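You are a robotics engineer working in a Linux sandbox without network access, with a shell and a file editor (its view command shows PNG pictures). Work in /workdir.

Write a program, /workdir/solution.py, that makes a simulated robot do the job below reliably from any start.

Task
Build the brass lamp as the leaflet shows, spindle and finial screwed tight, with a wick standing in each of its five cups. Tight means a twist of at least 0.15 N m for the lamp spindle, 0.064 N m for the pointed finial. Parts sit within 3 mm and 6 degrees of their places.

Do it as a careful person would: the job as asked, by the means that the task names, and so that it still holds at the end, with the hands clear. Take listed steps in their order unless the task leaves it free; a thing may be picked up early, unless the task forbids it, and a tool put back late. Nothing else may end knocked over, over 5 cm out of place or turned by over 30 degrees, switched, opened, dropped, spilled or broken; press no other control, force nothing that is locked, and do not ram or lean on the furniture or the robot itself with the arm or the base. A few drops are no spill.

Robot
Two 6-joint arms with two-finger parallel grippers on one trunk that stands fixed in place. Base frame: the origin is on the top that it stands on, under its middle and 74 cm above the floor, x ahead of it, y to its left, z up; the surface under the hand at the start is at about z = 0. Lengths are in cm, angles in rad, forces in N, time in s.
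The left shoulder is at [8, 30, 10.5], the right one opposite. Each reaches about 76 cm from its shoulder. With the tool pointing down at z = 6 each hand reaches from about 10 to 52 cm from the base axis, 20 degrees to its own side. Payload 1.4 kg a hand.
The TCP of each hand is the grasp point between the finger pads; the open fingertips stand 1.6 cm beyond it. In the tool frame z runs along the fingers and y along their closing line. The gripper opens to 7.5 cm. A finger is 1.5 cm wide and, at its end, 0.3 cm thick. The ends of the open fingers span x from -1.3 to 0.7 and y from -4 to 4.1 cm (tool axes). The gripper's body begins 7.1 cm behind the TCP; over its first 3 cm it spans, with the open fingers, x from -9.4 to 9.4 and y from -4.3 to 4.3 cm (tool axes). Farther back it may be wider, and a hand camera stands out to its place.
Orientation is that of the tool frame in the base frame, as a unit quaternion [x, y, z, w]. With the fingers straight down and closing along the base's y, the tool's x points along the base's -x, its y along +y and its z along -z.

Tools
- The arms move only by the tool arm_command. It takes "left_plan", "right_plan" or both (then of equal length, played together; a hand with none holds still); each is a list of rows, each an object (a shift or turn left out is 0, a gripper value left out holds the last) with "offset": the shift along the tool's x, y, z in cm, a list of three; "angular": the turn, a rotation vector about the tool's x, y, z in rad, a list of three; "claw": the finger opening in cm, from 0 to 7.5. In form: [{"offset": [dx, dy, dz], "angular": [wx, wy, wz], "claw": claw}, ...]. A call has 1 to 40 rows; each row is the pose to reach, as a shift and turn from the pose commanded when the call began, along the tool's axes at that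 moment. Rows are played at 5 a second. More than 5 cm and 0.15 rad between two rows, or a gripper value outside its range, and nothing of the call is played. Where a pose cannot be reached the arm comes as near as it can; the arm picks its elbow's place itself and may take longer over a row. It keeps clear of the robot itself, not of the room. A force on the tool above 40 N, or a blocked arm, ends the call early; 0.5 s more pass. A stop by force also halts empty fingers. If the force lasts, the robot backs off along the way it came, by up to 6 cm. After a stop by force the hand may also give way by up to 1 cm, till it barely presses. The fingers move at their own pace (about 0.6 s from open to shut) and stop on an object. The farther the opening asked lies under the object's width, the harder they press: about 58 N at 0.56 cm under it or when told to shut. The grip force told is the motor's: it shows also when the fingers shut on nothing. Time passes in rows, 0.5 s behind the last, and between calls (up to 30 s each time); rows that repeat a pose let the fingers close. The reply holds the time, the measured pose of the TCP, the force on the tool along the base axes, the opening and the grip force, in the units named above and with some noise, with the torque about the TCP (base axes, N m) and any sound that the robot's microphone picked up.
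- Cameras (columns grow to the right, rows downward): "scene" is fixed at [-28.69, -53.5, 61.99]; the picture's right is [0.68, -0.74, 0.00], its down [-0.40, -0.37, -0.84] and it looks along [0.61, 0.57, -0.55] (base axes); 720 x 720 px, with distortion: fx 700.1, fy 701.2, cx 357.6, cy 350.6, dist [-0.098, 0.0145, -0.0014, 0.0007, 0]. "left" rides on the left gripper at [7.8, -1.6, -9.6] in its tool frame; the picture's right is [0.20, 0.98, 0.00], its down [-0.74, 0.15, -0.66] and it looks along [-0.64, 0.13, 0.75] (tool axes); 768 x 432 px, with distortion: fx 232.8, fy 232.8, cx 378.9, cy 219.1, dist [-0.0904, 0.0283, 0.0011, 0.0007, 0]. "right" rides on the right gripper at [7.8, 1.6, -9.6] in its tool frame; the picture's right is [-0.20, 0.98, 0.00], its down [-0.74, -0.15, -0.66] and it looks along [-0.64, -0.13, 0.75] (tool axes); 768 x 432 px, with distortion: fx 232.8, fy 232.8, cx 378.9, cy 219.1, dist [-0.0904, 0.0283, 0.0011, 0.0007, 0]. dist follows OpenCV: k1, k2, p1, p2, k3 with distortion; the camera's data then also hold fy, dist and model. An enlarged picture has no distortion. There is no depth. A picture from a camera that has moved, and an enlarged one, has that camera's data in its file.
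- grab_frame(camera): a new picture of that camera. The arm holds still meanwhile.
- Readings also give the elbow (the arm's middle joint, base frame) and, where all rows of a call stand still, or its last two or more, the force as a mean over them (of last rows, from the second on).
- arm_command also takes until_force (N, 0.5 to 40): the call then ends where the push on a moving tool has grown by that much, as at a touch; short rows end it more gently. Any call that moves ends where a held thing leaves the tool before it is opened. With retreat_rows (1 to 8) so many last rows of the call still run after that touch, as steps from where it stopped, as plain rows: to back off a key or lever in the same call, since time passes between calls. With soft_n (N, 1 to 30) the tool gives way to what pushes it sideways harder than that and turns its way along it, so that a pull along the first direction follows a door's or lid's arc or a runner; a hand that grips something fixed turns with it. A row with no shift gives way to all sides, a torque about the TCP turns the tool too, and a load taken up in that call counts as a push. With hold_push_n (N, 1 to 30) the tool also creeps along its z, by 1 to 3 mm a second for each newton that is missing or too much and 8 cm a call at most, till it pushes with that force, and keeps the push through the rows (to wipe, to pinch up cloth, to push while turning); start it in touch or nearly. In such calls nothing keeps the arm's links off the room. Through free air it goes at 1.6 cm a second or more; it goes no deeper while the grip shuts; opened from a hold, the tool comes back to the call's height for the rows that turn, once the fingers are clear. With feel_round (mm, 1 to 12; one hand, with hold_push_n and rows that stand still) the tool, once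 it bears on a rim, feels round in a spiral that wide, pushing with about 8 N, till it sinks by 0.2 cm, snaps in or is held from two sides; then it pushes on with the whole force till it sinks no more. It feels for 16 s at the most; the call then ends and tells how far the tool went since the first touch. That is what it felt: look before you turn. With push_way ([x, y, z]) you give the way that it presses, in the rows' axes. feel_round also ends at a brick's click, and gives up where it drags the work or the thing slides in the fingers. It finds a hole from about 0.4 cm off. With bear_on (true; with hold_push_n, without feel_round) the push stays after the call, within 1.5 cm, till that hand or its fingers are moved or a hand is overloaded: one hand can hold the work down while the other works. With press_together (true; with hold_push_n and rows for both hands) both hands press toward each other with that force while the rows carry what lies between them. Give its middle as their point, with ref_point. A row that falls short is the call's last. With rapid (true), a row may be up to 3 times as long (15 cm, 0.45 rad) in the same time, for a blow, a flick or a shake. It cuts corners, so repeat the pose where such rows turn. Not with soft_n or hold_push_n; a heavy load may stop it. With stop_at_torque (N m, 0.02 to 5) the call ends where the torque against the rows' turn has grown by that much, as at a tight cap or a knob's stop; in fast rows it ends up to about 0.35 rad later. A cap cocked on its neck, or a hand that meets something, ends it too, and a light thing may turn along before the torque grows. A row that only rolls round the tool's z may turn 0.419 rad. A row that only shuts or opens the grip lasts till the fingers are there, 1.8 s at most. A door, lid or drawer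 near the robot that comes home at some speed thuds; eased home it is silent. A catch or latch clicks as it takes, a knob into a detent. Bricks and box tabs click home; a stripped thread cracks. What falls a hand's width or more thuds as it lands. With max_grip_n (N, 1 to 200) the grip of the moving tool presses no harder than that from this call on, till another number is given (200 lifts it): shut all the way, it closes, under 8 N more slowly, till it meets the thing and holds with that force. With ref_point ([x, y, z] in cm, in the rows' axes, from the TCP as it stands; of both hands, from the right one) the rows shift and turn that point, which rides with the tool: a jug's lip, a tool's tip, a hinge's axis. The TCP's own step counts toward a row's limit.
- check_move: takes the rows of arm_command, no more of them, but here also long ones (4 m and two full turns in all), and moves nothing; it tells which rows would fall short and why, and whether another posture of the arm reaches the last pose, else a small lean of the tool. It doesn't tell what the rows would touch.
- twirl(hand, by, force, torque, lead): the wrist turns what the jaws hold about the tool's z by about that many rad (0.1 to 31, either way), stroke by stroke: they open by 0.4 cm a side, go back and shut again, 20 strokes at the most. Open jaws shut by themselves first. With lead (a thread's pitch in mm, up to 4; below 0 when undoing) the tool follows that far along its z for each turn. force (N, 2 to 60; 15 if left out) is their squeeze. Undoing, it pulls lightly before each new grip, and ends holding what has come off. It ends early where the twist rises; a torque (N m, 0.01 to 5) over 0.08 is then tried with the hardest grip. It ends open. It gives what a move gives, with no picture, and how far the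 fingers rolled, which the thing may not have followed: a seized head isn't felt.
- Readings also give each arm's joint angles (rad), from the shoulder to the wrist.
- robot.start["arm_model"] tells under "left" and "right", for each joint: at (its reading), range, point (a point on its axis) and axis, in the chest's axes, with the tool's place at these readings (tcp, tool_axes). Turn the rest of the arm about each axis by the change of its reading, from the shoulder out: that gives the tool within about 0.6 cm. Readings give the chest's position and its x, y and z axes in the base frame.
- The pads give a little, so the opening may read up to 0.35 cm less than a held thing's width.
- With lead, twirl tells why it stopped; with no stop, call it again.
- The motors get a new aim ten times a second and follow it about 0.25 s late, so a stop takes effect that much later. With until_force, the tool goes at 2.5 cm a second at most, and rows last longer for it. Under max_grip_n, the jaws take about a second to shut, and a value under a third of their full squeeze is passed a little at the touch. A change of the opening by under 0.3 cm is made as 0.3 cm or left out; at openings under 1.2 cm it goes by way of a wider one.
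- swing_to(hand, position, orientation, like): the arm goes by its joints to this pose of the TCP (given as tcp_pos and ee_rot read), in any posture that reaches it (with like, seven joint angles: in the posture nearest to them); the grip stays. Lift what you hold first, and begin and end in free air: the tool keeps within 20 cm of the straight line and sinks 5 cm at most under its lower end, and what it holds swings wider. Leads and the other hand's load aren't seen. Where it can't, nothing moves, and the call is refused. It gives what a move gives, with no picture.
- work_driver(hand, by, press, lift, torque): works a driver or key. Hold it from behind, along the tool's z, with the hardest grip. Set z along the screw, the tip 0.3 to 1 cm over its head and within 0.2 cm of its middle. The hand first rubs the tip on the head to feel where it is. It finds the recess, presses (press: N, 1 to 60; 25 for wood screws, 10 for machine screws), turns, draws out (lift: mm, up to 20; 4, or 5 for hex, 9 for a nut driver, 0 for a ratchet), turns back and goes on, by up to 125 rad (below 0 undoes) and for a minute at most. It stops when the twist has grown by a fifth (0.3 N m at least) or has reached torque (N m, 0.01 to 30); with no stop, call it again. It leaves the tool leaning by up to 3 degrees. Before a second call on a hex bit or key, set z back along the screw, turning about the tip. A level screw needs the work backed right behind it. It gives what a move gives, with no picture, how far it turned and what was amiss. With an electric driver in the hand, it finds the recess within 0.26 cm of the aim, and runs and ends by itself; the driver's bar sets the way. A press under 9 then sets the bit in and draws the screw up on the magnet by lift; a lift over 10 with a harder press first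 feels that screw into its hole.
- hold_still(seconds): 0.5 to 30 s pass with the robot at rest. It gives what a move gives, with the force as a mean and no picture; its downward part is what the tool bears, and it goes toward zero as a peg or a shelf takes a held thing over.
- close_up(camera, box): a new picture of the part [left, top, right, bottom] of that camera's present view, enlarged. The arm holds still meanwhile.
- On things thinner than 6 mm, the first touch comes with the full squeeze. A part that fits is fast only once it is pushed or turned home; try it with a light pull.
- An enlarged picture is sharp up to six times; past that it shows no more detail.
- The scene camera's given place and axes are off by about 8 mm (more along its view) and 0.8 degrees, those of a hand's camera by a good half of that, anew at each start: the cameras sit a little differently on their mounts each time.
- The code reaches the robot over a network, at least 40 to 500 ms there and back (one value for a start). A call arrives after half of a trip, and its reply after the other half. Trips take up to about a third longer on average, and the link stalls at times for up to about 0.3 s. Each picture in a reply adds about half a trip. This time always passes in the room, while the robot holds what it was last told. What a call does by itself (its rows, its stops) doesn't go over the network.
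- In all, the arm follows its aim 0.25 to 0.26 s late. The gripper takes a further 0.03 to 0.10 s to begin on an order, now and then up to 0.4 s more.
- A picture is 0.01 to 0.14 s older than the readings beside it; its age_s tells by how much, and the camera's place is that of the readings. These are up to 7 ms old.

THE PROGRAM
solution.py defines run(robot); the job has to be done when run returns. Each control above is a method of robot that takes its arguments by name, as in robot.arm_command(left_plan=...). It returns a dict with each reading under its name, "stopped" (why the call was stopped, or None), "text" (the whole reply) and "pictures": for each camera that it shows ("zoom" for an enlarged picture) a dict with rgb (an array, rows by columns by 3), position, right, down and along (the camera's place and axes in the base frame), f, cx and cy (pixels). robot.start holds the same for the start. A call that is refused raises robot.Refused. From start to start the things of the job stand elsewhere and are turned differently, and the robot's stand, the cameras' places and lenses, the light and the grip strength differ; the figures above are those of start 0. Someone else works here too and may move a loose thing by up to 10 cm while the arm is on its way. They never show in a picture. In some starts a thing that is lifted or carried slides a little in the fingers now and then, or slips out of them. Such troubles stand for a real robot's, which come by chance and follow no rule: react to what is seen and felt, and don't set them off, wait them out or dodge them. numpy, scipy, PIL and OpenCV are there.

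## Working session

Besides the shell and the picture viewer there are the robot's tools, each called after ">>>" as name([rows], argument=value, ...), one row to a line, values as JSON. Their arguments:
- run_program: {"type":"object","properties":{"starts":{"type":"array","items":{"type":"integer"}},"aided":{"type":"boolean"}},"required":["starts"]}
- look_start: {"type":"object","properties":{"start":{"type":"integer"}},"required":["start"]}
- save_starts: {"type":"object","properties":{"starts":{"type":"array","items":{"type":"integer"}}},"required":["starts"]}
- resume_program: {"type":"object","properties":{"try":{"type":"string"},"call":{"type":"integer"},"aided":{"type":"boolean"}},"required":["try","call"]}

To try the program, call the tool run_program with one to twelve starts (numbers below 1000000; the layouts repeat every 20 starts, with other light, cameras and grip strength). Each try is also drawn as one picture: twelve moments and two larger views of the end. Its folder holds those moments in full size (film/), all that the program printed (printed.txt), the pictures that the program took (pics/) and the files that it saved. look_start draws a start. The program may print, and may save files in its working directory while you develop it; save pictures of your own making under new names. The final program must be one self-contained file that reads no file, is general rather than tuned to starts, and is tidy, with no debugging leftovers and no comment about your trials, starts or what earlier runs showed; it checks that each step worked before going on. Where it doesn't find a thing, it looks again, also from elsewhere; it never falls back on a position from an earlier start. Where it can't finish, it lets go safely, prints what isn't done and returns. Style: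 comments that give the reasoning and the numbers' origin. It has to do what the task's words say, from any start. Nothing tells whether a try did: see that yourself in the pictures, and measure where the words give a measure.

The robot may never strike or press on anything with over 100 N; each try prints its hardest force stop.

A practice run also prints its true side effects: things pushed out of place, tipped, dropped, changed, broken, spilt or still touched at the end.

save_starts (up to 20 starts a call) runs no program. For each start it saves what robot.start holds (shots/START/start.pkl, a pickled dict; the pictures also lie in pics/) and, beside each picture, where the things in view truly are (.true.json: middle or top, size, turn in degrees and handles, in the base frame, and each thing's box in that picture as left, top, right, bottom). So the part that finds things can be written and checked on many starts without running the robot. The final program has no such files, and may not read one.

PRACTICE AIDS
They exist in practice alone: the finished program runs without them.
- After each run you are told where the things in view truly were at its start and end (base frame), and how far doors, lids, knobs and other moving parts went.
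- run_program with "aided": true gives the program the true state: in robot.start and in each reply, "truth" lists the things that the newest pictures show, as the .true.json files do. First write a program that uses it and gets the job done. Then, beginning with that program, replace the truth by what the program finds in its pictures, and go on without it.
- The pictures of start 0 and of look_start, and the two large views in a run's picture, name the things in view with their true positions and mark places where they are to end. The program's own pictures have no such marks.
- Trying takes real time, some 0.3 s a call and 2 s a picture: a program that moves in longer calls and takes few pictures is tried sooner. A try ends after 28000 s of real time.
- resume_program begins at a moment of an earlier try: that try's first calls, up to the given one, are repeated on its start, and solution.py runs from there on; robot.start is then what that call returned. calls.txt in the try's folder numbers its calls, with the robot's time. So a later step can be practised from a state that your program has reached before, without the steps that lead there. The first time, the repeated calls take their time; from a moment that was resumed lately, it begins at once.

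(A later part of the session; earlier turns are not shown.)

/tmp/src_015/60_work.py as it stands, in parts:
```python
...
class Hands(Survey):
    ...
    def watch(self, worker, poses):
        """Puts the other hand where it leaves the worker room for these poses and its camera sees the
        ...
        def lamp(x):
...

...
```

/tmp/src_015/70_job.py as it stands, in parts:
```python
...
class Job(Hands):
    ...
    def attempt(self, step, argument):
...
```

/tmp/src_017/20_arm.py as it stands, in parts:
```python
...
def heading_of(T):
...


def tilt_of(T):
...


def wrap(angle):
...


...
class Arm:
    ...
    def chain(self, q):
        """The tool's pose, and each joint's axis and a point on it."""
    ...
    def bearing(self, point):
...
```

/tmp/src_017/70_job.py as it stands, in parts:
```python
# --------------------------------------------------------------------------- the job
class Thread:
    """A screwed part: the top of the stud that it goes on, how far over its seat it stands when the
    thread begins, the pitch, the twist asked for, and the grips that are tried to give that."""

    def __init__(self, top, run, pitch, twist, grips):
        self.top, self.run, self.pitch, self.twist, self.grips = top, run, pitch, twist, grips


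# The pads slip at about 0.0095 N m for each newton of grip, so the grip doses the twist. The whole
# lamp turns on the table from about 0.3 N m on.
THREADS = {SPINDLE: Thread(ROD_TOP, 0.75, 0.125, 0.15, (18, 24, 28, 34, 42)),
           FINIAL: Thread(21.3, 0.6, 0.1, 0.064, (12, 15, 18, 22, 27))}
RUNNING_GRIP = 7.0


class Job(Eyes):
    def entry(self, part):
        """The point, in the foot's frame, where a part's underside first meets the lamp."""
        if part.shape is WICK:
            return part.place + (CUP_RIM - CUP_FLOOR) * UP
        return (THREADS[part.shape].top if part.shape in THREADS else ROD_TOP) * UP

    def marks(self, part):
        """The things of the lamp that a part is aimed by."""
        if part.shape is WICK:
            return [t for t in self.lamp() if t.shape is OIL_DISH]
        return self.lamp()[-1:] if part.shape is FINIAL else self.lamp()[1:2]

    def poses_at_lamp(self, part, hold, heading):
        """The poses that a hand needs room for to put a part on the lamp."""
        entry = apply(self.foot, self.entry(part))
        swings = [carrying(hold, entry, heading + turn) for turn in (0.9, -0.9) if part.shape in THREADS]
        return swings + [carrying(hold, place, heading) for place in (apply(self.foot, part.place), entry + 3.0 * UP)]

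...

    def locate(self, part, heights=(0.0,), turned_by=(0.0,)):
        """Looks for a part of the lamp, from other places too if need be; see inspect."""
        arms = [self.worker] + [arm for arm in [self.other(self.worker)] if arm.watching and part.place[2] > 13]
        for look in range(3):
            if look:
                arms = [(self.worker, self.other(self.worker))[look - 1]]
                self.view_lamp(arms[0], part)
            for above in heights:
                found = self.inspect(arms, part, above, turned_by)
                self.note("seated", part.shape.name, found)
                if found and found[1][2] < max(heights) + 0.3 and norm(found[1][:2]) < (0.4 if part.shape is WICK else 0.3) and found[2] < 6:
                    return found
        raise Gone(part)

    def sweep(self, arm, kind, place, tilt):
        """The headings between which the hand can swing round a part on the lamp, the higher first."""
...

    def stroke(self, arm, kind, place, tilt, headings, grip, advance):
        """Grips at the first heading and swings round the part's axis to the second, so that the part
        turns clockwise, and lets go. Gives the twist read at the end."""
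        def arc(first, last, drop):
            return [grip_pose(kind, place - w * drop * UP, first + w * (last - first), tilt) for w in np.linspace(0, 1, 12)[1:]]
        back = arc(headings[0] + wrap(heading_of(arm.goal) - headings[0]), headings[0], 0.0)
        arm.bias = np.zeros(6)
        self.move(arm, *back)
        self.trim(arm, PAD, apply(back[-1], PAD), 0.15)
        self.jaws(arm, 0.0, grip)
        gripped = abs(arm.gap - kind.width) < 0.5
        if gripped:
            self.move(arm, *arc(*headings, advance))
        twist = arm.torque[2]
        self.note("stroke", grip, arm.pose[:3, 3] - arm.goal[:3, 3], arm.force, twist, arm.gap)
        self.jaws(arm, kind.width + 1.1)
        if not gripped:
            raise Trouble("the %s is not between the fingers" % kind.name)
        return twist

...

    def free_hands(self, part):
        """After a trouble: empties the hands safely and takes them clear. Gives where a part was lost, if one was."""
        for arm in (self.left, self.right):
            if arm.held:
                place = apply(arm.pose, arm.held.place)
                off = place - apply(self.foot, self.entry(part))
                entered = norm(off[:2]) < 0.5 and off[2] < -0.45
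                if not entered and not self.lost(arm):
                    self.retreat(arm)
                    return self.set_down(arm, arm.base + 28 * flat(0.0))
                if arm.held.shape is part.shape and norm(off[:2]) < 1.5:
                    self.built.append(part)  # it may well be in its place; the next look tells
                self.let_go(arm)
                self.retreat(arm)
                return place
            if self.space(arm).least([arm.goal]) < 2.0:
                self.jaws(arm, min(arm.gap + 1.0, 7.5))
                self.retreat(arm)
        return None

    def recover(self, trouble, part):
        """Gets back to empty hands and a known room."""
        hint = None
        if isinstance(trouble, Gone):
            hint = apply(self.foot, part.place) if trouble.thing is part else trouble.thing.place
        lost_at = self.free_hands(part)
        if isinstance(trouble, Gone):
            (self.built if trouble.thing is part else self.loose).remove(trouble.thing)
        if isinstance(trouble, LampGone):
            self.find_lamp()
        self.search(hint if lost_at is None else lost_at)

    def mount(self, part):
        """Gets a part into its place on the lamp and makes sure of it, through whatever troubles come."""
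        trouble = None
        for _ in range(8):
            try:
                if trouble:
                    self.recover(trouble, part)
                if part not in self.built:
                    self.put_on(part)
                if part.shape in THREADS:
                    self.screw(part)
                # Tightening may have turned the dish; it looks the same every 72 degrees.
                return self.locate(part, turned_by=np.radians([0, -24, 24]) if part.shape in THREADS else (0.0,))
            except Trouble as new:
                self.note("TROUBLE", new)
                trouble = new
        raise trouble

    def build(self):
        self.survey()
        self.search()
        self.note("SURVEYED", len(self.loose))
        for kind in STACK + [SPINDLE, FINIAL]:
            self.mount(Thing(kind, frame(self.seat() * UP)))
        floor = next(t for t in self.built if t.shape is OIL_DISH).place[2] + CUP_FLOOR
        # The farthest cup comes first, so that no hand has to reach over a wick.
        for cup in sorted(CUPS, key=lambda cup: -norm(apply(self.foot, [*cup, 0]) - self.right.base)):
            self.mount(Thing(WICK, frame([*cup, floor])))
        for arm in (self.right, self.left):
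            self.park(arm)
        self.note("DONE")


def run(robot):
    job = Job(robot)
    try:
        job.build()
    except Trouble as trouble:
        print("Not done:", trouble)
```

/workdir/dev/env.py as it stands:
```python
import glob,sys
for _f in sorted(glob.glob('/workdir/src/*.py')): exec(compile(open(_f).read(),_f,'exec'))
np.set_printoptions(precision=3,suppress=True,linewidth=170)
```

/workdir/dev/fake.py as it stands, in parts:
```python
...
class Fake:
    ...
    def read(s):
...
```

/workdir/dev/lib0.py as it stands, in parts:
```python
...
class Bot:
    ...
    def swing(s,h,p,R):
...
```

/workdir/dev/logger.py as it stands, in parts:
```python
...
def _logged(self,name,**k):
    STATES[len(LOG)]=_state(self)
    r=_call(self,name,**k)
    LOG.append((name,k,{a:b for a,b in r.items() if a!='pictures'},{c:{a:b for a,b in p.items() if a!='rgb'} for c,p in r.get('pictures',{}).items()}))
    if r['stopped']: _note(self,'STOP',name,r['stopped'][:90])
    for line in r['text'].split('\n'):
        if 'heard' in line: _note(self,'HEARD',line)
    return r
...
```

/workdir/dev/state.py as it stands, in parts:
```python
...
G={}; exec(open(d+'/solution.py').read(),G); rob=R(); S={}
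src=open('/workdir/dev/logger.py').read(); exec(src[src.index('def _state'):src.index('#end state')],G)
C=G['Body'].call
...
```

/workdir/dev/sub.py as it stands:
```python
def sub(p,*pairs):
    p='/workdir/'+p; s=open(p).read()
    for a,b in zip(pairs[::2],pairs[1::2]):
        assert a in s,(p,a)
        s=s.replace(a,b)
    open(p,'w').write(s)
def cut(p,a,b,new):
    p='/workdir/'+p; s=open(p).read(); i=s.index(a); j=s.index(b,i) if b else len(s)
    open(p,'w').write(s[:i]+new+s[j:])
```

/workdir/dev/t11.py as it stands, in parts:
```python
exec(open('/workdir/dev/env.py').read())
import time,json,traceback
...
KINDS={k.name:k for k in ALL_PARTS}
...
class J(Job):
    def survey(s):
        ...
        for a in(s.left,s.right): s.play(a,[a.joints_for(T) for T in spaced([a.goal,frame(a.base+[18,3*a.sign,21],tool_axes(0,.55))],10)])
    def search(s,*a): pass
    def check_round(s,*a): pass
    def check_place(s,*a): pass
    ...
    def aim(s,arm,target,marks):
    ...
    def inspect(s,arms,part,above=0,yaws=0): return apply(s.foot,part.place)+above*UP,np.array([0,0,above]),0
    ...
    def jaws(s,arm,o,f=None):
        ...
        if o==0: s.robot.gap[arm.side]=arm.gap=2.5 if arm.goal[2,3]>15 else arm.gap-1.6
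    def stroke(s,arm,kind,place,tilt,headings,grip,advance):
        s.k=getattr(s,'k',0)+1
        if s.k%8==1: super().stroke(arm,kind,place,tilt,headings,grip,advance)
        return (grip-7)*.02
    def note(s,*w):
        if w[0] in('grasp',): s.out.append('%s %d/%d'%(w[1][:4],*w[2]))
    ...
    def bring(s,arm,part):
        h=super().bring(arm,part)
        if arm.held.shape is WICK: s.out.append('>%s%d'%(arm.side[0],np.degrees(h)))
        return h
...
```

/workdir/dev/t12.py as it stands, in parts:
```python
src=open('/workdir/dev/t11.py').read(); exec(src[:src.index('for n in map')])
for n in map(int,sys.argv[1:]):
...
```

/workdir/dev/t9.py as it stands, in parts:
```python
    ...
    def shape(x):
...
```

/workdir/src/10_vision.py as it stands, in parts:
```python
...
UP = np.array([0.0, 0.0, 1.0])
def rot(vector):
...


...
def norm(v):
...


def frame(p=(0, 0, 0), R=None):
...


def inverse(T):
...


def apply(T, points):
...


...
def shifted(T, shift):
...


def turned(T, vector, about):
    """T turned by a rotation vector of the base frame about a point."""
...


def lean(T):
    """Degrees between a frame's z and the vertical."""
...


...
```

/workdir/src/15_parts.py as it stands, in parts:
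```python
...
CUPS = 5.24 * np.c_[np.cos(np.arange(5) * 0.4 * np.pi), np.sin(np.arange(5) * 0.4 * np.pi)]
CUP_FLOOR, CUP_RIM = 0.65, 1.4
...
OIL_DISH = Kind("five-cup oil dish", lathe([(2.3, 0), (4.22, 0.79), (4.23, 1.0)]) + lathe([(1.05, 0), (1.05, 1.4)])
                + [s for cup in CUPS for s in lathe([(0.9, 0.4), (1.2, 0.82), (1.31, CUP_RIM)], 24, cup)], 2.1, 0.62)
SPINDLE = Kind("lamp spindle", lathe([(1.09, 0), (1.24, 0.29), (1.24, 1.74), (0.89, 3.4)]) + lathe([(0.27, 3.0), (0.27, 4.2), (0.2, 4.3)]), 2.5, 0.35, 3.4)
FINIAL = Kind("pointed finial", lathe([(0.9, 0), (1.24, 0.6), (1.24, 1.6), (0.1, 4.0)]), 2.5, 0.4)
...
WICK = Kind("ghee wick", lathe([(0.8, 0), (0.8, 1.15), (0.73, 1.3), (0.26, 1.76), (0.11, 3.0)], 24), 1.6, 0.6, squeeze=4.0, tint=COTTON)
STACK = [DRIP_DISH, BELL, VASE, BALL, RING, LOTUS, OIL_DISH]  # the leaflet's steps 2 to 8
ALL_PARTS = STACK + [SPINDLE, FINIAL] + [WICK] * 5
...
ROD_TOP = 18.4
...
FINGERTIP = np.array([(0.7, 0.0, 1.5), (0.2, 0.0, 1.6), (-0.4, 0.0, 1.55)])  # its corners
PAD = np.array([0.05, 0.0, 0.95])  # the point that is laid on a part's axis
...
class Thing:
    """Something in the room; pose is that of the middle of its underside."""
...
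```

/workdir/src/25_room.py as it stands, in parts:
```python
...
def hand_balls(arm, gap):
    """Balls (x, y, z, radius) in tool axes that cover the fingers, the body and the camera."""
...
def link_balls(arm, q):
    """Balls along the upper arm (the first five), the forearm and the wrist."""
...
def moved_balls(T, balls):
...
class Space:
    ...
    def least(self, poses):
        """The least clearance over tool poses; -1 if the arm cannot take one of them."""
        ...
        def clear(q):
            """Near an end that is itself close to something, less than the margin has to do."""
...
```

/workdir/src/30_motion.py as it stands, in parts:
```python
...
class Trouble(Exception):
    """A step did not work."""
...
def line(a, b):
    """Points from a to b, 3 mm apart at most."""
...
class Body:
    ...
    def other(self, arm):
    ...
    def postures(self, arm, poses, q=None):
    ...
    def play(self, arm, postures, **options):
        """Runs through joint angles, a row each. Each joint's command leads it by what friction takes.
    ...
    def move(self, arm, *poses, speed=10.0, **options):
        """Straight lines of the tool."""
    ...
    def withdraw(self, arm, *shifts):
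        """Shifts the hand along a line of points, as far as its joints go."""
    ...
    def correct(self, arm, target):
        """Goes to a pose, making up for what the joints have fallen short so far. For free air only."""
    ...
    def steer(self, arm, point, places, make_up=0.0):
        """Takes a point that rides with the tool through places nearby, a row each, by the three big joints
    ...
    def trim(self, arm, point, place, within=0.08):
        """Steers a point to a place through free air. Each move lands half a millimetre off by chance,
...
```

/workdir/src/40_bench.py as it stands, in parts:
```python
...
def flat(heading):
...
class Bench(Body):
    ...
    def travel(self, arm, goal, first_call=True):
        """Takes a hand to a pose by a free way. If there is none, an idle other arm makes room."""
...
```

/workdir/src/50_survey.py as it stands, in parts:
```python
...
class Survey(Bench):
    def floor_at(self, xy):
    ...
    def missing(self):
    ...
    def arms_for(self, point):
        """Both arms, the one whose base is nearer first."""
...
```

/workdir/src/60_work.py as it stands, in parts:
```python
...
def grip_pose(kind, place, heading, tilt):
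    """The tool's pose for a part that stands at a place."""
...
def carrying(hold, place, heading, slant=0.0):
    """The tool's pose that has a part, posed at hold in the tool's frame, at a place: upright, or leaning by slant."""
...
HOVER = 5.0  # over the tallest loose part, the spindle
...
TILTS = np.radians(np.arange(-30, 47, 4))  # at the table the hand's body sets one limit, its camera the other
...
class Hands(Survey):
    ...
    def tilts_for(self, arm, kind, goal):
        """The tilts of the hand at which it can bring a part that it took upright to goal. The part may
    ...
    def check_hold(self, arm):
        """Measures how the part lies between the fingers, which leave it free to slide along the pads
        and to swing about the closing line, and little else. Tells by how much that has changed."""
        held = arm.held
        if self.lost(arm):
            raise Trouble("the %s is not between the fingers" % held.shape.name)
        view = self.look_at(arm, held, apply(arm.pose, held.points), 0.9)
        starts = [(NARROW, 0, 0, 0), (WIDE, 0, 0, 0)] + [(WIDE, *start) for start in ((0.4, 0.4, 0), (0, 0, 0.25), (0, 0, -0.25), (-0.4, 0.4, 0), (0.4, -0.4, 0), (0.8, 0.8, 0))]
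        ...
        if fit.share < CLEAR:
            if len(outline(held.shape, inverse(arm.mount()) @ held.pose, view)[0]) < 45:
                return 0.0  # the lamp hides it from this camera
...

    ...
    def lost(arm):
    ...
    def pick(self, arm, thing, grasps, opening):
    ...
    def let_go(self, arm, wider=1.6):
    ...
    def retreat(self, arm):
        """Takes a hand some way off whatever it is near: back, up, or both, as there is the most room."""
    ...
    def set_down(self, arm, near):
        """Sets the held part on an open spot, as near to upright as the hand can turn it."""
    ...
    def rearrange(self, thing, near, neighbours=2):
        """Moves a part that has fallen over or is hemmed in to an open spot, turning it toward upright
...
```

```bash
cd /workdir; python3 - <<'EOF'
import sys; sys.path.insert(0,'/workdir/dev')
from sub import sub,cut
sub('src/60_work.py',"view)[0]) < 45:","view)[0]) < 35:")
cut('src/70_job.py',"class Thread:","class Job(",
'''class Thread:
    """A screwed part: the top of the stud that it goes on, how far over its seat it stands when the
    thread begins, the pitch, the twist asked for, and the grip for tightening."""

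    def __init__(self, top, run, pitch, twist, grip):
        self.top, self.run, self.pitch, self.twist, self.grip = top, run, pitch, twist, grip


# The pads slip at about 0.0095 N m for each newton of grip, which guards the threads. The whole lamp
# turns on the table from about 0.35 N m on.
THREADS = {SPINDLE: Thread(ROD_TOP, 0.75, 0.125, 0.15, 38.0), FINIAL: Thread(21.3, 0.6, 0.1, 0.064, 20.0)}
RUNNING_GRIP, SNUG = 13.0, 0.07  # N, and the N m that tell that a part has met its seat


''')
cut('src/70_job.py',"    def poses_at_lamp(","    def locate(",
'''    def poses_at_lamp(self, part, hold, heading, slant):
        """The poses that a hand needs room for to put a part on the lamp."""
        entry = apply(self.foot, self.entry(part))
        swings = [carrying(hold, entry, heading + turn) for turn in (0.9, -0.9) if part.shape in THREADS]
        return swings + [carrying(hold, place, heading, slant) for place in (apply(self.foot, part.place), entry + 3.0 * UP)]

    def fetch(self, part):
        """Picks up a loose thing for a place on the lamp, such that it can be brought there. Gives the arm."""
        kind, goal = part.shape, apply(self.foot, self.entry(part))
        # The farther the hand leans, the lower it can go before its body meets the rod's top.
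        best_tilt = (0.8 if part.place[2] < 6 or kind in THREADS else 0.6) - 0.2 * abs(self.whim)
        tilts = {arm: self.tilts_for(arm, kind, goal) for arm in (self.left, self.right)}
        for _ in range(6):
            things = sorted((t for t in self.loose if t.shape is kind), key=lambda t: norm(t.place[:2] - goal[:2]))
            if not things:
                raise Trouble("the %s is not found" % kind.name)
            for wider, choice, thing in itertools.product((1.6, 1.0), (0, 1), (t for t in things if t.upright)):
                arm = self.arms_for(thing.place)[choice]
                if choice and norm(thing.place - self.other(arm).base) < 15:  # right under the other arm
                    continue
                grasps = self.grasps(arm, thing, tilts[arm], kind.width + wider, lambda G: -1.5 * abs(tilt_of(G) - best_tilt))
                if grasps:
                    hold = inverse(grasps[0]) @ thing.pose
                    stance = self.stance(arm, kind, hold, goal, 0.0) or (arm.bearing(goal), 0.0)
                    self.attempt(self.watch, arm, [grasps[0], shifted(grasps[0], HOVER * UP)] + self.poses_at_lamp(part, hold, *stance))
                    self.pick(arm, thing, grasps, kind.width + wider)
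                    return arm
            # Both arms reach the table before the lamp.
            self.rearrange(things[0], things[0].place if tilts[self.arms_for(things[0].place)[0]] else self.foot[:3, 3] - [13, 0, 0])
        raise Trouble("there is no way to take the %s" % kind.name)

    def bring(self, arm, part):
        """Carries the held thing to 3 cm over where it enters. Gives the hand's stance there."""
        entry = apply(self.foot, self.entry(part))
        # A wick that is let go leaning by a few degrees rights itself.
        stance = self.stance(arm, part.shape, arm.held.pose, entry, 0.3, (0.0, 0.06, 0.12) if part.shape is WICK else (0.0, 0.03))
        if stance is None:
            raise Trouble("the %s cannot be brought to its place as it is held" % part.shape.name)
        self.travel(arm, carrying(arm.held.pose, entry + 3.0 * UP, *stance))
        self.watch(arm, self.poses_at_lamp(part, arm.held.pose, *stance))
        self.check_hold(arm)
        return stance

    def line_up(self, arm, part, stance):
        """Brings the held thing to 4 mm over where it enters. Gives that point in the arm's own measure."""
        entry = self.entry(part)
        self.correct(arm, carrying(arm.held.pose, apply(self.foot, entry) + 1.2 * UP, *stance))
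        top = self.aim(arm, entry, self.marks(part))
        self.correct(arm, carrying(arm.held.pose, top + 0.6 * UP, *stance))
        for _ in range(2):
            self.trim(arm, arm.held.place, top + 0.4 * UP)
            top = self.aim(arm, entry, self.marks(part))
            self.note("off", apply(arm.pose, arm.held.place) - top, lean(arm.pose @ arm.held.pose))
            if norm((apply(arm.pose, arm.held.place) - top)[:2]) < 0.17:
                break
        return top

    def lower(self, arm, place, make_up=0.0):
        self.steer(arm, arm.held.place, line(apply(arm.goal, arm.held.place), place), make_up)

    def enter(self, arm, part, top):
        """Gets the held part's hole half a centimetre down over the rod or stud. Tells whether it is there.

        The hole is found from 1.5 mm off only, so the hand feels round in a spiral, 2.5 mm too low for
        a part that has not found it; the arm's springiness makes that a push of about 4 N."""
        rows = np.arange(26)
        radius, depth = np.interp(rows, [1, 16, 21, 25], [0, 0.22, 0.22, 0]), np.interp(rows, [0, 3, 18, 25], [0.0, 0.2, 0.3, 0.5])
        spiral = top + np.c_[radius * np.cos(rows * np.pi / 4), radius * np.sin(rows * np.pi / 4), -depth]
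        self.steer(arm, arm.held.place, line(apply(arm.goal, arm.held.place), top + 0.15 * UP) + list(spiral), 0.35)
        top[:2] = self.aim(arm, self.entry(part), self.marks(part))[:2]  # the top itself is hidden now
        off = apply(arm.pose, arm.held.place) - top
        self.note("spiral", off, lean(arm.pose @ arm.held.pose), arm.force)
        return norm(off[:2]) < 0.15 and off[2] < -0.2 and lean(arm.pose @ arm.held.pose) < 6

    def stack(self, arm, part, stance, top):
        """Slides a part down the rod, as far as the hand has room; it slides the rest by itself."""
        if not self.enter(arm, part, top):
            return False
        self.lower(arm, top - 1.1 * UP)
        if self.check_hold(arm) > 0.35:  # something pushes it back into the fingers
            return False

        def at(z):
            return carrying(arm.held.pose, np.r_[top[:2], z], *stance)
        space, low = self.space(arm, part.shape.width + 1.6, loaded=False), part.place[2] + top[2] - ROD_TOP + 0.15
        while space.least([at(low)]) < 0.5 and low < top[2] - 1.2:
            low += 0.2
        self.attempt(lambda: self.move(arm, at(low), speed=4.0, until_force=12.0))
        self.note("low", low - part.place[2], apply(arm.pose, arm.held.place) - apply(arm.goal, arm.held.place), arm.force)
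        pose = arm.pose @ arm.held.pose
        if part.shape is OIL_DISH:  # the lamp's frame turns with the only part that is not round
            self.foot = frame(self.foot[:3, 3], rot(np.arctan2(pose[1, 0], pose[0, 0]) * UP))
        return pose[2, 3] < top[2] - 0.8

    def start_thread(self, arm, part, stance, top):
        """Sets a part on its stud, and makes the first turn under a light push so that the thread catches."""
        thread = THREADS[part.shape]
        if not self.enter(arm, part, top):
            return False
        self.lower(arm, top - (thread.top - part.place[2] - thread.run + 0.4) * UP)
        seat = self.aim(arm, part.place, self.lamp()[-1:])
        off = apply(arm.pose, arm.held.place) - seat
        self.note("entered", off)
        if off[2] > thread.run + 0.15 or norm(off[:2]) > 0.22:
            return False
        space = self.space(arm, loaded=False)
        turns = [turned(arm.goal, -angle * UP, top) for angle in np.arange(0.1, 0.85, 0.1)]
        turns = list(itertools.takewhile(lambda T: space.least([T]) > 0.25, turns))
        if turns:
            self.attempt(self.move, arm, *turns)
        return True

    def stand_wick(self, arm, part, stance, top):
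        """The fingertips do not fit into a cup beside the wick, so they stop just over its rim."""
        room = apply(arm.pose, FINGERTIP)[:, 2].min() - apply(arm.pose, arm.held.place)[2]
        depth = min(room, CUP_RIM - CUP_FLOOR) - 0.08
        self.lower(arm, top - depth * UP, 0.35)
        off = apply(arm.pose, arm.held.place) - self.aim(arm, self.entry(part), self.marks(part))
        self.note("wick", off, depth)
        return norm(off[:2]) < 0.23 and off[2] < 0.25 - depth

    def lift_off(self, arm, top):
        """Takes the held part straight up, to 1.5 cm over a point."""
        self.withdraw(arm, max(top[2] + 1.5 - apply(arm.goal, arm.held.place)[2], 0.1) * UP)

    def put_on(self, part):
        arm = self.worker = self.fetch(part)
        stance = self.bring(arm, part)
        fit_in = self.stand_wick if part.shape is WICK else self.start_thread if part.shape in THREADS else self.stack
        for _ in range(5):
            top = self.line_up(arm, part, stance)
            if fit_in(arm, part, stance, top):
                break
            self.note("BLOCKED", part.shape.name)
            self.lift_off(arm, top)
            self.check_hold(arm)
        else:
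            raise Trouble("the %s does not go into its place" % part.shape.name)
        self.let_go(arm, 1.0 if part.shape is WICK else 1.4)
        self.built.append(part)
        self.retreat(arm)

''')
cut('src/70_job.py',"    def stroke(","    def free_hands(",
'''    def stroke(self, arm, kind, place, tilt, headings, grip, twist, advance):
        """Grips at the first heading and swings round the part's axis toward the second, so that the part
        turns clockwise, and lets go. Tells whether the turn was ended by a twist of the given size."""
        def arc(first, last, drop):
            # A short swing is made as slowly as 20 rows make it, so that it stops close to the twist asked.
            return [grip_pose(kind, place - w * drop * UP, first + w * (last - first), tilt) for w in np.linspace(0, 1, 21)[1:]]
        back = arc(headings[0] + wrap(heading_of(arm.goal) - headings[0]), headings[0], 0.0)
        arm.bias = np.zeros(6)
        self.move(arm, *back)
        self.trim(arm, PAD, apply(back[-1], PAD), 0.18)
        self.jaws(arm, 0.0, grip)
        try:
            if abs(arm.gap - kind.width) > 0.5:
                raise Trouble("the %s is not between the fingers" % kind.name)
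            self.play(arm, self.postures(arm, arc(*headings, advance)), stop_at_torque=twist)
        except Stopped as stop:
            if "torque" not in str(stop):
                raise
            return True
        finally:
            self.note("stroke", grip, np.degrees(wrap(headings[0] - heading_of(arm.pose))), arm.pose[:3, 3] - back[-1][:3, 3], arm.force, arm.torque[2], arm.gap)
            self.jaws(arm, kind.width + 1.1)
        return False

    def straddle(self, arm, part, gap):
        """Puts the open fingers on both sides of a part that stands gap over its seat. Gives the seat
        in the arm's own measure, the tilt at which the hand swings widest, and the ends of that swing."""
        kind, seat = part.shape, apply(self.foot, part.place)
        tilt = max(np.radians([38, 42, 46, 50, 54]), key=lambda tilt: -np.diff(self.sweep(arm, kind, seat, tilt))[0] - abs(tilt - 0.8))
        high, low = self.sweep(arm, kind, seat, tilt)
        middle = (high + low) / 2
        self.note("sweep", np.degrees([tilt, high, low]))
        self.watch(arm, [grip_pose(kind, seat, heading, tilt) for heading in (high, low, middle)])
        self.jaws(arm, kind.width + 1.6, 200)
        self.travel(arm, grip_pose(kind, seat + (gap + 1.0) * UP - 3.5 * flat(middle), middle, tilt))
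        for back in (1.0, 0.0):
            found = self.inspect([arm, self.other(arm)], part, gap)
            if found is None:
                raise Trouble("the %s is not seen on its thread" % kind.name)
            self.correct(arm, grip_pose(kind, found[0] - back * flat(middle), middle, tilt))
        return found[0] - gap * UP, tilt, high, low

    def screw(self, part):
        """Screws a part that stands on its stud down, and tightens it. The wrist cannot point straight down
        at this height, so the leaning hand swings round the part, stroke by stroke."""
        arm, kind, thread = self.worker, part.shape, THREADS[part.shape]
        gap = max(self.locate(part, (thread.run, thread.run / 2, 0.0))[1][2], 0.0)
        seat, tilt, high, low = self.straddle(arm, part, gap)
        advance = thread.pitch * (high - low) / (2 * np.pi)
        for _ in range(12):
            was_down, snug = gap < 0.1, False
            for _ in range(6):
                push = 0.2 if gap > thread.run - 0.05 else 0.0  # till the thread has caught
                snug = self.stroke(arm, kind, seat + gap * UP, tilt, (high, low), RUNNING_GRIP, SNUG, advance + push)
                if snug:
                    break
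                gap = max(gap - advance, 0.0)
            found = self.inspect([self.other(arm)], part, gap)
            self.note("gap", gap, found)
            gap = gap if found is None else max(found[1][2], 0.0)
            if gap < 0.15 and (snug or was_down):
                break
        else:
            raise Trouble("the %s does not run down its thread" % kind.name)
        # Three strokes running have to meet half as much again as the twist asked for.
        middle, met = (high + low) / 2, 0
        for _ in range(12):
            met = met + 1 if self.stroke(arm, kind, seat, tilt, (middle + 0.25, middle - 0.25), thread.grip, 1.5 * thread.twist, 0.02) else 0
            if met == 3:
                self.note("tight", kind.name)
                return self.retreat(arm)
        raise Trouble("the %s does not get tight" % kind.name)

''')
cut('src/70_job.py',"    def free_hands(","    def recover(",
'''    def free_hands(self, part):
        """After a trouble: empties the hands safely and takes them clear. Gives where a part was lost, if one was."""
        lost_at = None
        for arm in sorted((self.left, self.right), key=lambda arm: arm.held is None):
            if arm.held:
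                place, entry = apply(arm.pose, arm.held.place), apply(self.foot, self.entry(part))
                at_entry = arm.held.shape is part.shape and norm((place - entry)[:2]) < 1.5 and place[2] < entry[2] + 1.5
                if self.lost(arm):
                    if at_entry:
                        self.built.append(part)  # it may well be in its place; the next look tells
                    lost_at = place
                    self.let_go(arm)
                    self.retreat(arm)
                    continue
                if at_entry:
                    self.lift_off(arm, entry)
                self.retreat(arm)
                self.set_down(arm, arm.base + 28 * flat(0.0))
            elif self.space(arm).least([arm.goal]) < 1.5:
                self.jaws(arm, min(arm.gap + 1.0, 7.5))
                self.retreat(arm)
        return lost_at

''')
cut('src/70_job.py',"    def mount(",None,
'''    def mount(self, part):
        """Gets a part into its place on the lamp and makes sure of it, through whatever troubles come."""
        self.part, self.whim, trouble = part, 0.0, None
        for _ in range(10):
            try:
                if trouble:
                    self.recover(trouble, part)
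                if part not in self.built:
                    self.put_on(part)
                if part.shape in THREADS:
                    self.screw(part)
                # Tightening may have turned the dish; it looks the same every 72 degrees.
                return self.locate(part, turned_by=np.radians([0, -24, 24]) if part.shape in THREADS else (0.0,))
            except Trouble as new:
                self.note("TROUBLE", new)
                trouble, self.whim = new, self.chance.uniform(-0.6, 0.6)
        raise trouble

    def build(self):
        self.survey()
        self.attempt(self.search)
        self.note("SURVEYED", len(self.loose))
        for kind in STACK + [SPINDLE, FINIAL]:
            self.mount(Thing(kind, frame(self.seat() * UP)))
            self.to_do.remove(kind)
        floor = next(t for t in self.built if t.shape is OIL_DISH).place[2] + CUP_FLOOR
        # The farthest cup comes first, so that no hand has to reach over a wick.
        wicks = [Thing(WICK, frame([*cup, floor])) for cup in sorted(CUPS, key=lambda cup: -norm(apply(self.foot, [*cup, 0]) - self.right.base))]
        for wick in wicks:
            self.mount(wick)
            self.to_do.remove(WICK)
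        for wick in wicks[:-1]:  # a later one may have upset an earlier one
            self.to_do.append(WICK)
            self.mount(wick)
            self.to_do.remove(WICK)
        self.note("DONE")

    def leave(self):
        """Empties the hands, if need be, and takes them clear of the lamp."""
        for _ in range(3):
            if self.leaflet is not None and (self.part is None or self.attempt(self.free_hands, self.part)) \\
                    and all([self.attempt(self.park, arm) for arm in (self.right, self.left)]):
                return


def run(robot):
    job = Job(robot)
    try:
        job.build()
    except Trouble as trouble:
        print("Stopped, because %s. Not in place: %s." % (trouble, ", ".join(kind.name for kind in job.to_do)))
    finally:
        job.leave()
''')
sub('src/70_job.py',"class Job(Eyes):\n",'''class Job(Eyes):
    def __init__(self, robot):
        super().__init__(robot)
        self.to_do, self.part = list(ALL_PARTS), None

''')
sub('dev/t11.py',"""    def stroke(s,arm,kind,place,tilt,headings,grip,advance):
        s.k=getattr(s,'k',0)+1
        if s.k%8==1: super().stroke(arm,kind,place,tilt,headings,grip,advance)
        return (grip-7)*.02
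""","""    def stroke(s,arm,kind,place,tilt,headings,grip,twist,advance):
        s.k=getattr(s,'k',0)+1
        if s.k%8==1: super().stroke(arm,kind,place,tilt,headings,grip,twist,advance)
        return grip>15
""","np.degrees(h)))","np.degrees(h[0])))")
sub('dev/logger.py',"    if r['stopped']: _note","    if r['stopped'] and 'torque' not in r['stopped']: _note")
EOF
export OMP_NUM_THREADS=1; (python3 dev/t11.py 0 1 2 3 4 5 6 7 8 9 > /tmp/f1.txt 2>&1 & python3 dev/t11.py 10 11 12 13 14 15 16 17 18 19 > /tmp/f2.txt 2>&1; wait); cut -c1-420 /tmp/f1.txt /tmp/f2.txt
```

```text
0 24s sim 655 W drip 8/46 (4.4) W bell -72/46 (1.8) vase -18/34 (2.1) flut -28/34 (0.2) wide -62/34 (0.2) lotu -9/34 (0.2) W five 5/34 (0.2) W lamp 65/46 sweep t46 126 W poin 34/46 sweep t46 120 ghee 22/46 W >r104 W ghee -11/34 >r35 ghee -36/34 >r47 ghee -63/34 >r62 ghee -78/34 >r52
1 28s sim 663 W drip 8/46 (4.4) bell -89/46 (1.6) vase -19/34 (2.1) flut -54/34 (0.2) W wide 64/34 (0.2) lotu -12/34 (0.2) W five 0/34 (0.2) W lamp -21/46 sweep t46 126 W poin 30/46 sweep t54 120 W ghee -69/34 >l-36 W ghee -29/38 >r37 ghee -55/34 >r42 ghee -71/34 >r54 ghee -86/34 >r46
2 29s sim 646 W drip 2/46 (4.4) W bell -77/46 (1.6) vase -13/34 (2.1) flut -20/34 (0.2) wide -54/34 (0.2) lotu -3/34 (0.2) W five 9/34 (0.2) W lamp 66/46 sweep t46 126 poin 25/46 sweep t50 120 ghee 50/46 >r94 ghee 19/42 >r33 ghee -25/34 >r56 ghee -50/34 >r70 ghee -78/34 >r63
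3 25s sim 660 W drip 8/46 (4.4) bell -89/46 (1.6) vase -19/34 (2.1) flut -54/34 (0.2) W wide -79/34 (0.2) lotu -11/34 (0.2) W five 0/34 (0.2) W lamp -11/46 sweep t46 126 W poin 28/46 sweep t50 120 W W ghee -68/34 >l-38 W ghee -31/38 >r37 ghee -57/34 >r42 ghee -72/34 >r55 ghee -75/34 >r46
4 26s sim 660 W drip 13/46 (4.4) bell -72/46 (1.8) W vase -13/34 (2.1) flut -51/34 (0.2) wide 66/34 (0.2) lotu -6/34 (0.2) W five -3/38 (0.2) W lamp 56/46 sweep t50 126 W poin 25/46 sweep t50 114 W ghee -66/34 >l-43 W ghee -20/42 >r25 ghee -45/34 >r40 ghee -71/34 >r52 ghee -86/34 >r44
5 23s sim 653 W drip 0/46 (4.4) W bell -46/46 (1.8) vase -24/34 (2.1) flut -54/34 (0.2) wide 31/34 (0.2) lotu -18/34 (0.2) W five -6/34 (0.2) W lamp -15/46 sweep t46 126 poin 24/46 sweep t46 120 W ghee -13/25 >r48 ghee -50/34 >r48 ghee -66/34 >r41 ghee -81/34 >r56 ghee -83/34 >r44
6 45s sim 163 W drip -44/46 (4.4) bell -104/46 (1.6) W vase -26/34 (2.1) REARRANGE wide ring wide -132/18 TROUBLE there is no way to take the fluted ball TROUBLE there is no way to take the fluted ball TROUBLE there is no way to take the fluted ball TROUBLE there is no way to take the fluted ball TROUBLE there is no way to take the fluted ball TROUBLE there is no way to take the fluted ball TROUBLE there is no way to
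7 26s sim 621 W drip 3/46 (4.4) W bell -79/46 (1.8) vase -24/34 (2.1) flut -46/34 (0.2) wide 49/34 (0.2) lotu -16/34 (0.2) W five 0/34 (0.2) W lamp 59/46 sweep t46 126 W poin 29/46 sweep t46 120 ghee 41/34 >r36 ghee -15/34 >r36 ghee -78/34 >r48 ghee -95/34 >r64 TROUBLE the ghee wick is not found TROUBLE the ghee wick is not found TROUBLE the ghee wick is not found TROUBLE the ghee wick is not found TROUBLE the ghee w
8 32s sim 668 W drip 17/42 (4.8) W bell -79/46 (1.6) W vase -10/34 (2.1) flut 22/34 (0.2) wide -43/34 (0.2) lotu 1/34 (0.2) W five 7/42 (0.2) W lamp 65/46 sweep t54 120 W poin 34/46 sweep t54 103 W ghee -64/34 W >l-46 W ghee -66/34 >l-30 W ghee -22/42 >r44 W ghee -47/38 >r56 ghee -61/34 >r49
9 30s sim 618 W drip 15/46 (4.4) bell -81/46 (1.6) vase -13/34 (2.1) W flut -32/34 (0.2) wide -69/34 (0.2) lotu -4/34 (0.2) W five 5/34 (0.2) W lamp 63/46 sweep t46 126 W poin 34/46 sweep t54 120 W ghee -65/34 >l-44 W ghee 3/46 >r35 ghee -30/34 >r50 ghee 82/38 >r63 TROUBLE the ghee wick is not found TROUBLE the ghee wick is not found TROUBLE the ghee wick is not found TROUBLE the ghee wick is not found TROUBLE the gh
10 33s sim 657 W drip 9/46 (4.4) bell -67/46 (1.6) W vase -5/34 (2.1) flut 0/34 (0.2) W wide -44/34 (0.2) lotu 4/34 (0.2) W five 8/46 (0.2) W lamp 61/46 sweep t54 108 W W poin -53/46 sweep t46 120 ghee -60/34 >l-42 W ghee -64/34 >l-24 W ghee 43/42 >r49 W ghee -13/42 >r61 ghee -49/34 >r54
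11 30s sim 660 W drip 4/46 (4.4) W bell -88/46 (1.6) vase -12/34 (2.1) flut -18/34 (0.2) wide -64/34 (0.2) lotu -2/34 (0.2) W five 9/34 (0.2) W lamp 53/46 sweep t46 126 poin 36/46 sweep t46 114 W W ghee 47/46 >r30 ghee 41/46 W >r91 W ghee -14/34 >r68 ghee -49/34 >r54 ghee -75/34 >r61
12 30s sim 645 W drip 13/46 (4.4) bell -81/46 (1.6) vase -14/34 (2.1) flut -35/34 (0.2) W wide -58/34 (0.2) lotu -5/34 (0.2) W five 15/38 (0.2) W lamp 71/46 sweep t50 126 W poin 42/46 sweep t50 114 W ghee -64/34 >l-50 W ghee 46/46 >r32 ghee 0/34 >r48 ghee -35/34 >r60 ghee -61/34 >r53
13 26s sim 656 W drip 4/46 (4.4) W bell -68/46 (1.8) W vase -21/34 (2.1) flut -60/34 (0.2) wide 47/34 (0.2) lotu -15/34 (0.2) W five 0/34 (0.2) W lamp 59/46 sweep t46 126 W poin 29/46 sweep t50 120 ghee 29/46 >r96 ghee -15/34 >r35 ghee -51/34 >r48 ghee -77/34 >r63 ghee -94/34 >r54
14 17s sim 82 W drip 14/46 (4.3) REARRANGE bell piece bell 77/42 TROUBLE the bell piece is not found TROUBLE the bell piece is not found TROUBLE the bell piece is not found TROUBLE the bell piece is not found TROUBLE the bell piece is not found TROUBLE the bell piece is not found TROUBLE the bell piece is not found TROUBLE the bell piece is not found TROUBLE the bell piece is not found TROUBLE the bell piece is not f
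15 28s sim 661 W drip -5/46 (4.3) bell -42/46 (1.7) vase -30/38 (1.7) W flut -76/38 (0.1) wide 21/38 (0.1) lotu -25/38 (0.1) W five -11/34 (0.2) W lamp -20/46 sweep t46 126 W poin 18/46 sweep t50 120 W ghee -71/38 >l-40 W ghee -58/34 >r38 ghee -74/34 >r33 ghee -77/34 >r45 ghee -77/34 >r36
16 23s sim 649 W drip -1/46 (4.4) W bell -81/46 (1.6) vase -16/34 (2.1) flut -24/34 (0.2) wide -58/34 (0.2) lotu -7/34 (0.2) W five -1/34 (0.2) W lamp 56/46 sweep t46 126 W poin 27/46 sweep t50 120 ghee 40/34 >r25 ghee -3/34 >r93 ghee -37/34 >r46 ghee -75/34 >r62 ghee -93/34 >r53
17 23s sim 655 W drip 10/46 (4.4) bell -59/46 (1.8) vase -15/34 (2.1) W flut -29/34 (0.2) wide -51/34 (0.2) lotu -8/34 (0.2) W five 0/34 (0.2) W lamp -10/46 sweep t46 126 poin 29/46 sweep t50 120 W ghee -69/34 >l-40 W ghee -32/34 >r39 ghee -58/34 >r43 ghee -73/34 >r56 ghee -75/34 >r47
18 38s sim 671 W drip 11/46 (4.4) bell -74/46 W (1.6) vase -3/34 (2.1) flut 38/34 (0.2) W wide -39/34 (0.2) lotu 7/34 (0.2) W five 20/38 (0.2) W lamp 61/46 sweep t50 126 poin 32/46 sweep t50 114 W ghee -59/34 W >l-36 W ghee 50/46 >r88 W ghee 43/34 >r73 ghee -12/34 >r61 ghee -48/34 >r68
19 26s sim 657 W drip 11/46 (4.4) W bell -70/46 (1.8) vase -14/34 (2.1) flut -26/34 (0.2) wide -49/25 (0.2) lotu -7/34 (0.2) W five 0/34 (0.2) W lamp 60/46 sweep t46 126 W poin 29/46 sweep t46 120 W ghee 28/46 >r107 ghee -17/34 >r37 ghee -41/34 >r49 ghee -68/34 >r64 ghee -83/34 >r55
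```

```bash
cd /workdir; python3 - <<'EOF'
import sys; sys.path.insert(0,'/workdir/dev')
from sub import sub
sub('dev/t11.py',"    def search(s,*a): pass\n","""    def let_go(s,arm,w=1.6):
        s.last=Thing(arm.held.shape,arm.pose@arm.held.pose); super().let_go(arm,w)
    def search(s,*a):
        t=getattr(s,'last',None)
        if t and t.place[2]<2 and t.shape in s.missing(): s.loose.append(Thing(t.shape,frame(s.floor_at(t.place[:2])))); s.out.append('put %s'%t.place[:2].round())
""")
EOF
cat > /tmp/a3.py <<'EOF'
import sys; sys.argv=sys.argv[:1]; exec(open('/workdir/dev/t11.py').read())
for n,name in((6,'fluted ball'),(14,'bell piece')):
    j=J(Fake(n,globals())); j.n=n; j.out=[]; j.survey(); arm=j.left
    print(n,[(t.shape.name[:5],t.place[:2].round()) for t in j.loose if t.place[1]>0],arm.base)
    j.loose=[t for t in j.loose if t.shape not in STACK[:STACK.index(KINDS[name])]]
    th=[t for t in j.loose if t.shape.name==name][0]
    for R in(10,9,8,0):
        GRIPPER_BULK[0,3]=R
        G=j.grasps(arm,th,TILTS,th.shape.width+1.0,lambda G:0); print(R,len(G),sorted({(round(np.degrees(tilt_of(g))),round(np.degrees(heading_of(g)))) for g in G})[-12:])
    print(np.degrees(j.tilts_for(arm,th.shape,j.foot[:3,3]+ROD_TOP*UP)))
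EOF
python3 /tmp/a3.py; python3 dev/t11.py 6 14 | cut -c1-600
```

```text
6 [('drip ', array([29., 32.])), ('bell ', array([20., 16.])), ('vase ', array([32., 17.])), ('flute', array([18., 32.])), ('wide ', array([19., 24.])), ('lotus', array([27., 22.]))] [ 6.   29.99  0.  ]
10 0 []
9 0 []
8 0 []
0 107 [(6, -50), (6, -38), (6, 46), (6, 58), (6, 70), (10, -38), (10, 46), (10, 58), (14, -38), (14, 46), (14, 58), (18, 46)]
[26. 30. 34. 38. 42. 46.]
14 [('drip ', array([29., 42.])), ('bell ', array([19., 28.])), ('vase ', array([31., 27.])), ('flute', array([19., 44.])), ('wide ', array([19., 36.])), ('lotus', array([27., 32.]))] [ 6.01 30.    0.  ]
10 0 []
9 12 [(-30, -34), (-30, -22), (-30, -10), (-30, 2), (-30, 14), (-30, 26), (6, -130), (6, 110), (14, -118), (14, 98), (18, -118), (18, 98)]
8 82 [(14, 86), (14, 98), (18, -118), (18, -106), (18, 86), (18, 98), (22, -106), (22, 86), (26, -106), (26, 86), (34, -94), (34, 74)]
0 276 [(34, 74), (38, -82), (38, -70), (38, 26), (38, 50), (38, 62), (42, -82), (42, -70), (42, 50), (42, 62), (46, -70), (46, 50)]
[26. 30. 34. 38. 42. 46.]
6 50s sim 163 W drip -44/46 (4.4) bell -104/46 (1.6) W vase -26/34 (2.1) REARRANGE wide ring wide -132/18 put [28.  8.] TROUBLE there is no way to take the fluted ball TROUBLE there is no way to take the fluted ball TROUBLE there is no way to take the fluted ball TROUBLE there is no way to take the fluted ball TROUBLE there is no way to take the fluted ball TROUBLE there is no way to take the fluted ball TROUBLE there is no way to take the fluted ball TROUBLE there is no way to take the fluted ball TROUBLE there is no way to take the fluted ball TROUBLE there is no way to take the fluted ball 
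14 50s sim 730 W drip 14/46 (4.3) REARRANGE bell piece bell 77/42 put [16.  7.] W bell -66/46 (1.7) vase -7/34 (2.1) flut -25/34 (0.1) REARRANGE wide ring wide -84/18 put [27. 41.] wide 28/29 (0.1) lotu -41/34 (0.1) W five 23/42 (0.1) W lamp 66/46 sweep t54 120 W poin 49/46 sweep t54 103 W ghee -67/34 >l-27 W ghee -69/34 W >l-55 W ghee 2/38 >r66 ghee -31/38 >r54 W ghee -75/34 W >l-46
```

```bash
cd /workdir; grep -n "STOP" runs/017_start2*/notes.txt | cut -c1-170; python3 - <<'EOF'
import pickle
for r in ('23','26'):
    L=pickle.load(open(f'/workdir/runs/017_start{r}/log.pkl','rb'))
    for i,l in enumerate(L):
        if l[2]['stopped'] and 'N' in l[2]['stopped'] and 'left the' not in l[2]['stopped']:
            h='left' if 'left_plan' in l[1] else 'right'; o='right' if h=='left' else 'left'
            print(r,i+1,h,l[2]['stopped'][:200],l[2][h+'_joint angles'],l[2][h+'_tcp_pos'],l[2][h+'_finger_gap'],'other',l[2][o+'_joint angles'],l[2][o+'_tcp_pos'],l[2][o+'_force'])
EOF
```

```text
runs/017_start23/notes.txt:36:177 331s STOP arm_command stopped in row 3 (left hand): the force on the tool passed its limit at 54 N (the readings
runs/017_start23/notes.txt:73:266 451s STOP arm_command stopped in row 4 (left hand): the force on the tool changed by as much as was asked; the c
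runs/017_start23/notes.txt:140:375 629s STOP arm_command stopped in row 4 (left hand): the force on the tool changed by as much as was asked; the c
runs/017_start26/notes.txt:5:115 199s STOP arm_command stopped in row 7 (left hand): the force on the tool passed its limit at 52 N (the readings
23 177 left stopped in row 3 (left hand): the force on the tool passed its limit at 54 N (the readings are from after the stop) (hand on the robot's body); the commanded pose is now the measured one [0.733, -0.707, 0.0, 2.74, 0.461, 1.997, 0.539] [24.54, 19.76, 4.05] 3.85 other [-0.531, -0.565, 0.0, 1.929, 1.257, 1.477, -0.066] [22.79, -38.38, 20.72] [-0.3, 1.3, 0.3]
26 115 left stopped in row 7 (left hand): the force on the tool passed its limit at 52 N (the readings are from after the stop); the commanded pose is now the measured one [-0.145, -0.682, 0.0, 2.459, 0.733, 1.592, -0.024] [26.93, 33.5, 9.89] 3.8 other [1.669, -0.618, 0.0, 2.042, 1.138, 2.157, 0.759] [10.7, -9.48, 20.6] [0.0, -0.4, -0.7]
```

```bash
cd /workdir; cat > /tmp/a4.py <<'EOF'
exec(open('/tmp/a1.py').read().split('def feats')[0])
from scipy.optimize import least_squares
def geo(h,q):
    a=A[h]; T,ax,p=a.chain(q); I=inverse(T); m=np.array([1,-a.sign,1])
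    # points of the robot in tool axes (mirrored for the left): shoulder, elbow, base bottom, base top
    return np.array([apply(I,x)*m for x in(p[1],p[2],a.base,a.base+10*UP)]),T
B=[];G=[];TB=[]
for h,Q,r in S:
    if r:
        k=r[0]-1; P,T=geo(h,(Q[k]+Q[k-1])/2); hand=moved_balls(T,hand_balls(A[h],7.5)); L=link_balls(A[h],Q[k])
        b=np.vstack([hand,L[5:]]); tr=(np.hypot(np.maximum(np.linalg.norm(b[:,:2],axis=1)-6,0),np.maximum(b[:,2]-20,0))-b[:,3]).min()
        if tr>3: B.append(P)
        G+=[geo(h,Q[i])[0] for i in(k-1,k-4) if i>0]
    else: G+=[geo(h,Q[i])[0] for i in(-1,-8)]
B=np.array(B);G=np.array(G); print(len(B),len(G))
def segd(c,a,b):
    d=(b-a)[:,None]; w=np.clip(((c[None]-a[:,None])*d).sum(2)/(d*d).sum(2),0,1); return np.linalg.norm(c[None]-a[:,None]-w[...,None]*d,axis=2)
def parts(x,P):
    b=x[4:].reshape(-1,4); c=b[:,:3]
    return np.stack([segd(c,P[:,0],P[:,1])-x[0],segd(c,P[:,2],P[:,2]+(P[:,3]-P[:,2])*x[3])-x[1],np.linalg.norm(c[None]-P[:,:1],axis=2)-x[2]],2)-b[None,:,3:]
def clr(x,P): return parts(x,P).reshape(len(P),-1).min(1)
best=None; R=np.random.default_rng(0)
x0=np.r_[3.5,4.5,4.5,.7,np.ravel([(0,3.9,1,.6),(0,-3.9,1,.6),(-.5,5,-3,1.2),(-.5,-5,-3,1.2),(-1,6,-7.4,1.5),(-1,-6,-7.4,1.5),(8.5,1.7,-10.5,2.3),(-4.4,0,-12,4.5),(3,1.6,-11,2),(-2,0,-16,4)])]
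for t in range(12):
    xs=(x0 if best is None or t%2 else best.x)+R.normal(0,.7,len(x0))*(np.arange(len(x0))>3)
    f=least_squares(lambda x:np.r_[clr(x,B),np.minimum(clr(x,G),0),(x-x0)*np.where(np.arange(len(x))<3,.5,.08)],xs,loss='soft_l1',f_scale=.5,max_nfev=60)
    if best is None or f.cost<best.cost: best=f
np.set_printoptions(precision=1); x=best.x
print(best.cost,x[:4]); n=np.bincount(parts(x,B).min(2).argmin(1),minlength=10); print(np.c_[x[4:].reshape(-1,4),n]); print(np.bincount(parts(x,B).min(1).argmin(1)))
print(np.percentile(clr(x,B),[0,5,50,95,99,100]),np.percentile(clr(x,G),[0,1,5]))
for q in([0.733,-0.707,2.74,0.461,1.997,0.539],[-0.145,-0.682,2.459,0.733,1.592,-0.024]):
    P=geo('left',np.array(q))[0]; print(P.ravel(),clr(x,P[None]))
EOF
time python3 /tmp/a4.py
```

```text
Counter({"the arm would meet the robot's body": 373, None: 327})
341 1400
16.929396178968084 [3.1 4.5 4.8 0.7]
[[  0.2   2.9   0.3   0.9   4. ]
 [  0.5  -4.    0.6   0.2  12. ]
 [ -0.2   4.6  -2.9   0.9  12. ]
 [ -0.8  -4.5  -4.4   1.5  35. ]
 [  0.3   6.   -6.6   0.4  29. ]
 [ -0.4  -5.6  -6.8   1.   27. ]
 [  9.    1.7  -7.1  -0.2  90. ]
 [ -4.4  -0.  -12.    4.5   0. ]
 [  8.3   1.8 -10.8   1.5 127. ]
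 [  0.8  -3.5 -22.5   6.6   5. ]]
[ 22   0 319]
[-1.3 -0.4  0.   0.5  1.6  2.7] [-1.2 -0.2  0. ]
[  8.1  -7.7 -16.9   3.9 -17.8 -40.9  16.5  -9.2 -10.4   9.6  -8.9 -17.6] [-1.3]
[ 15.1   0.6 -11.9  16.5   0.  -38.2  22.9   0.9  -4.6  17.    0.6 -12.6] [0.6]
real	0m47.974s
user	1m19.386s
sys	0m1.135s
```

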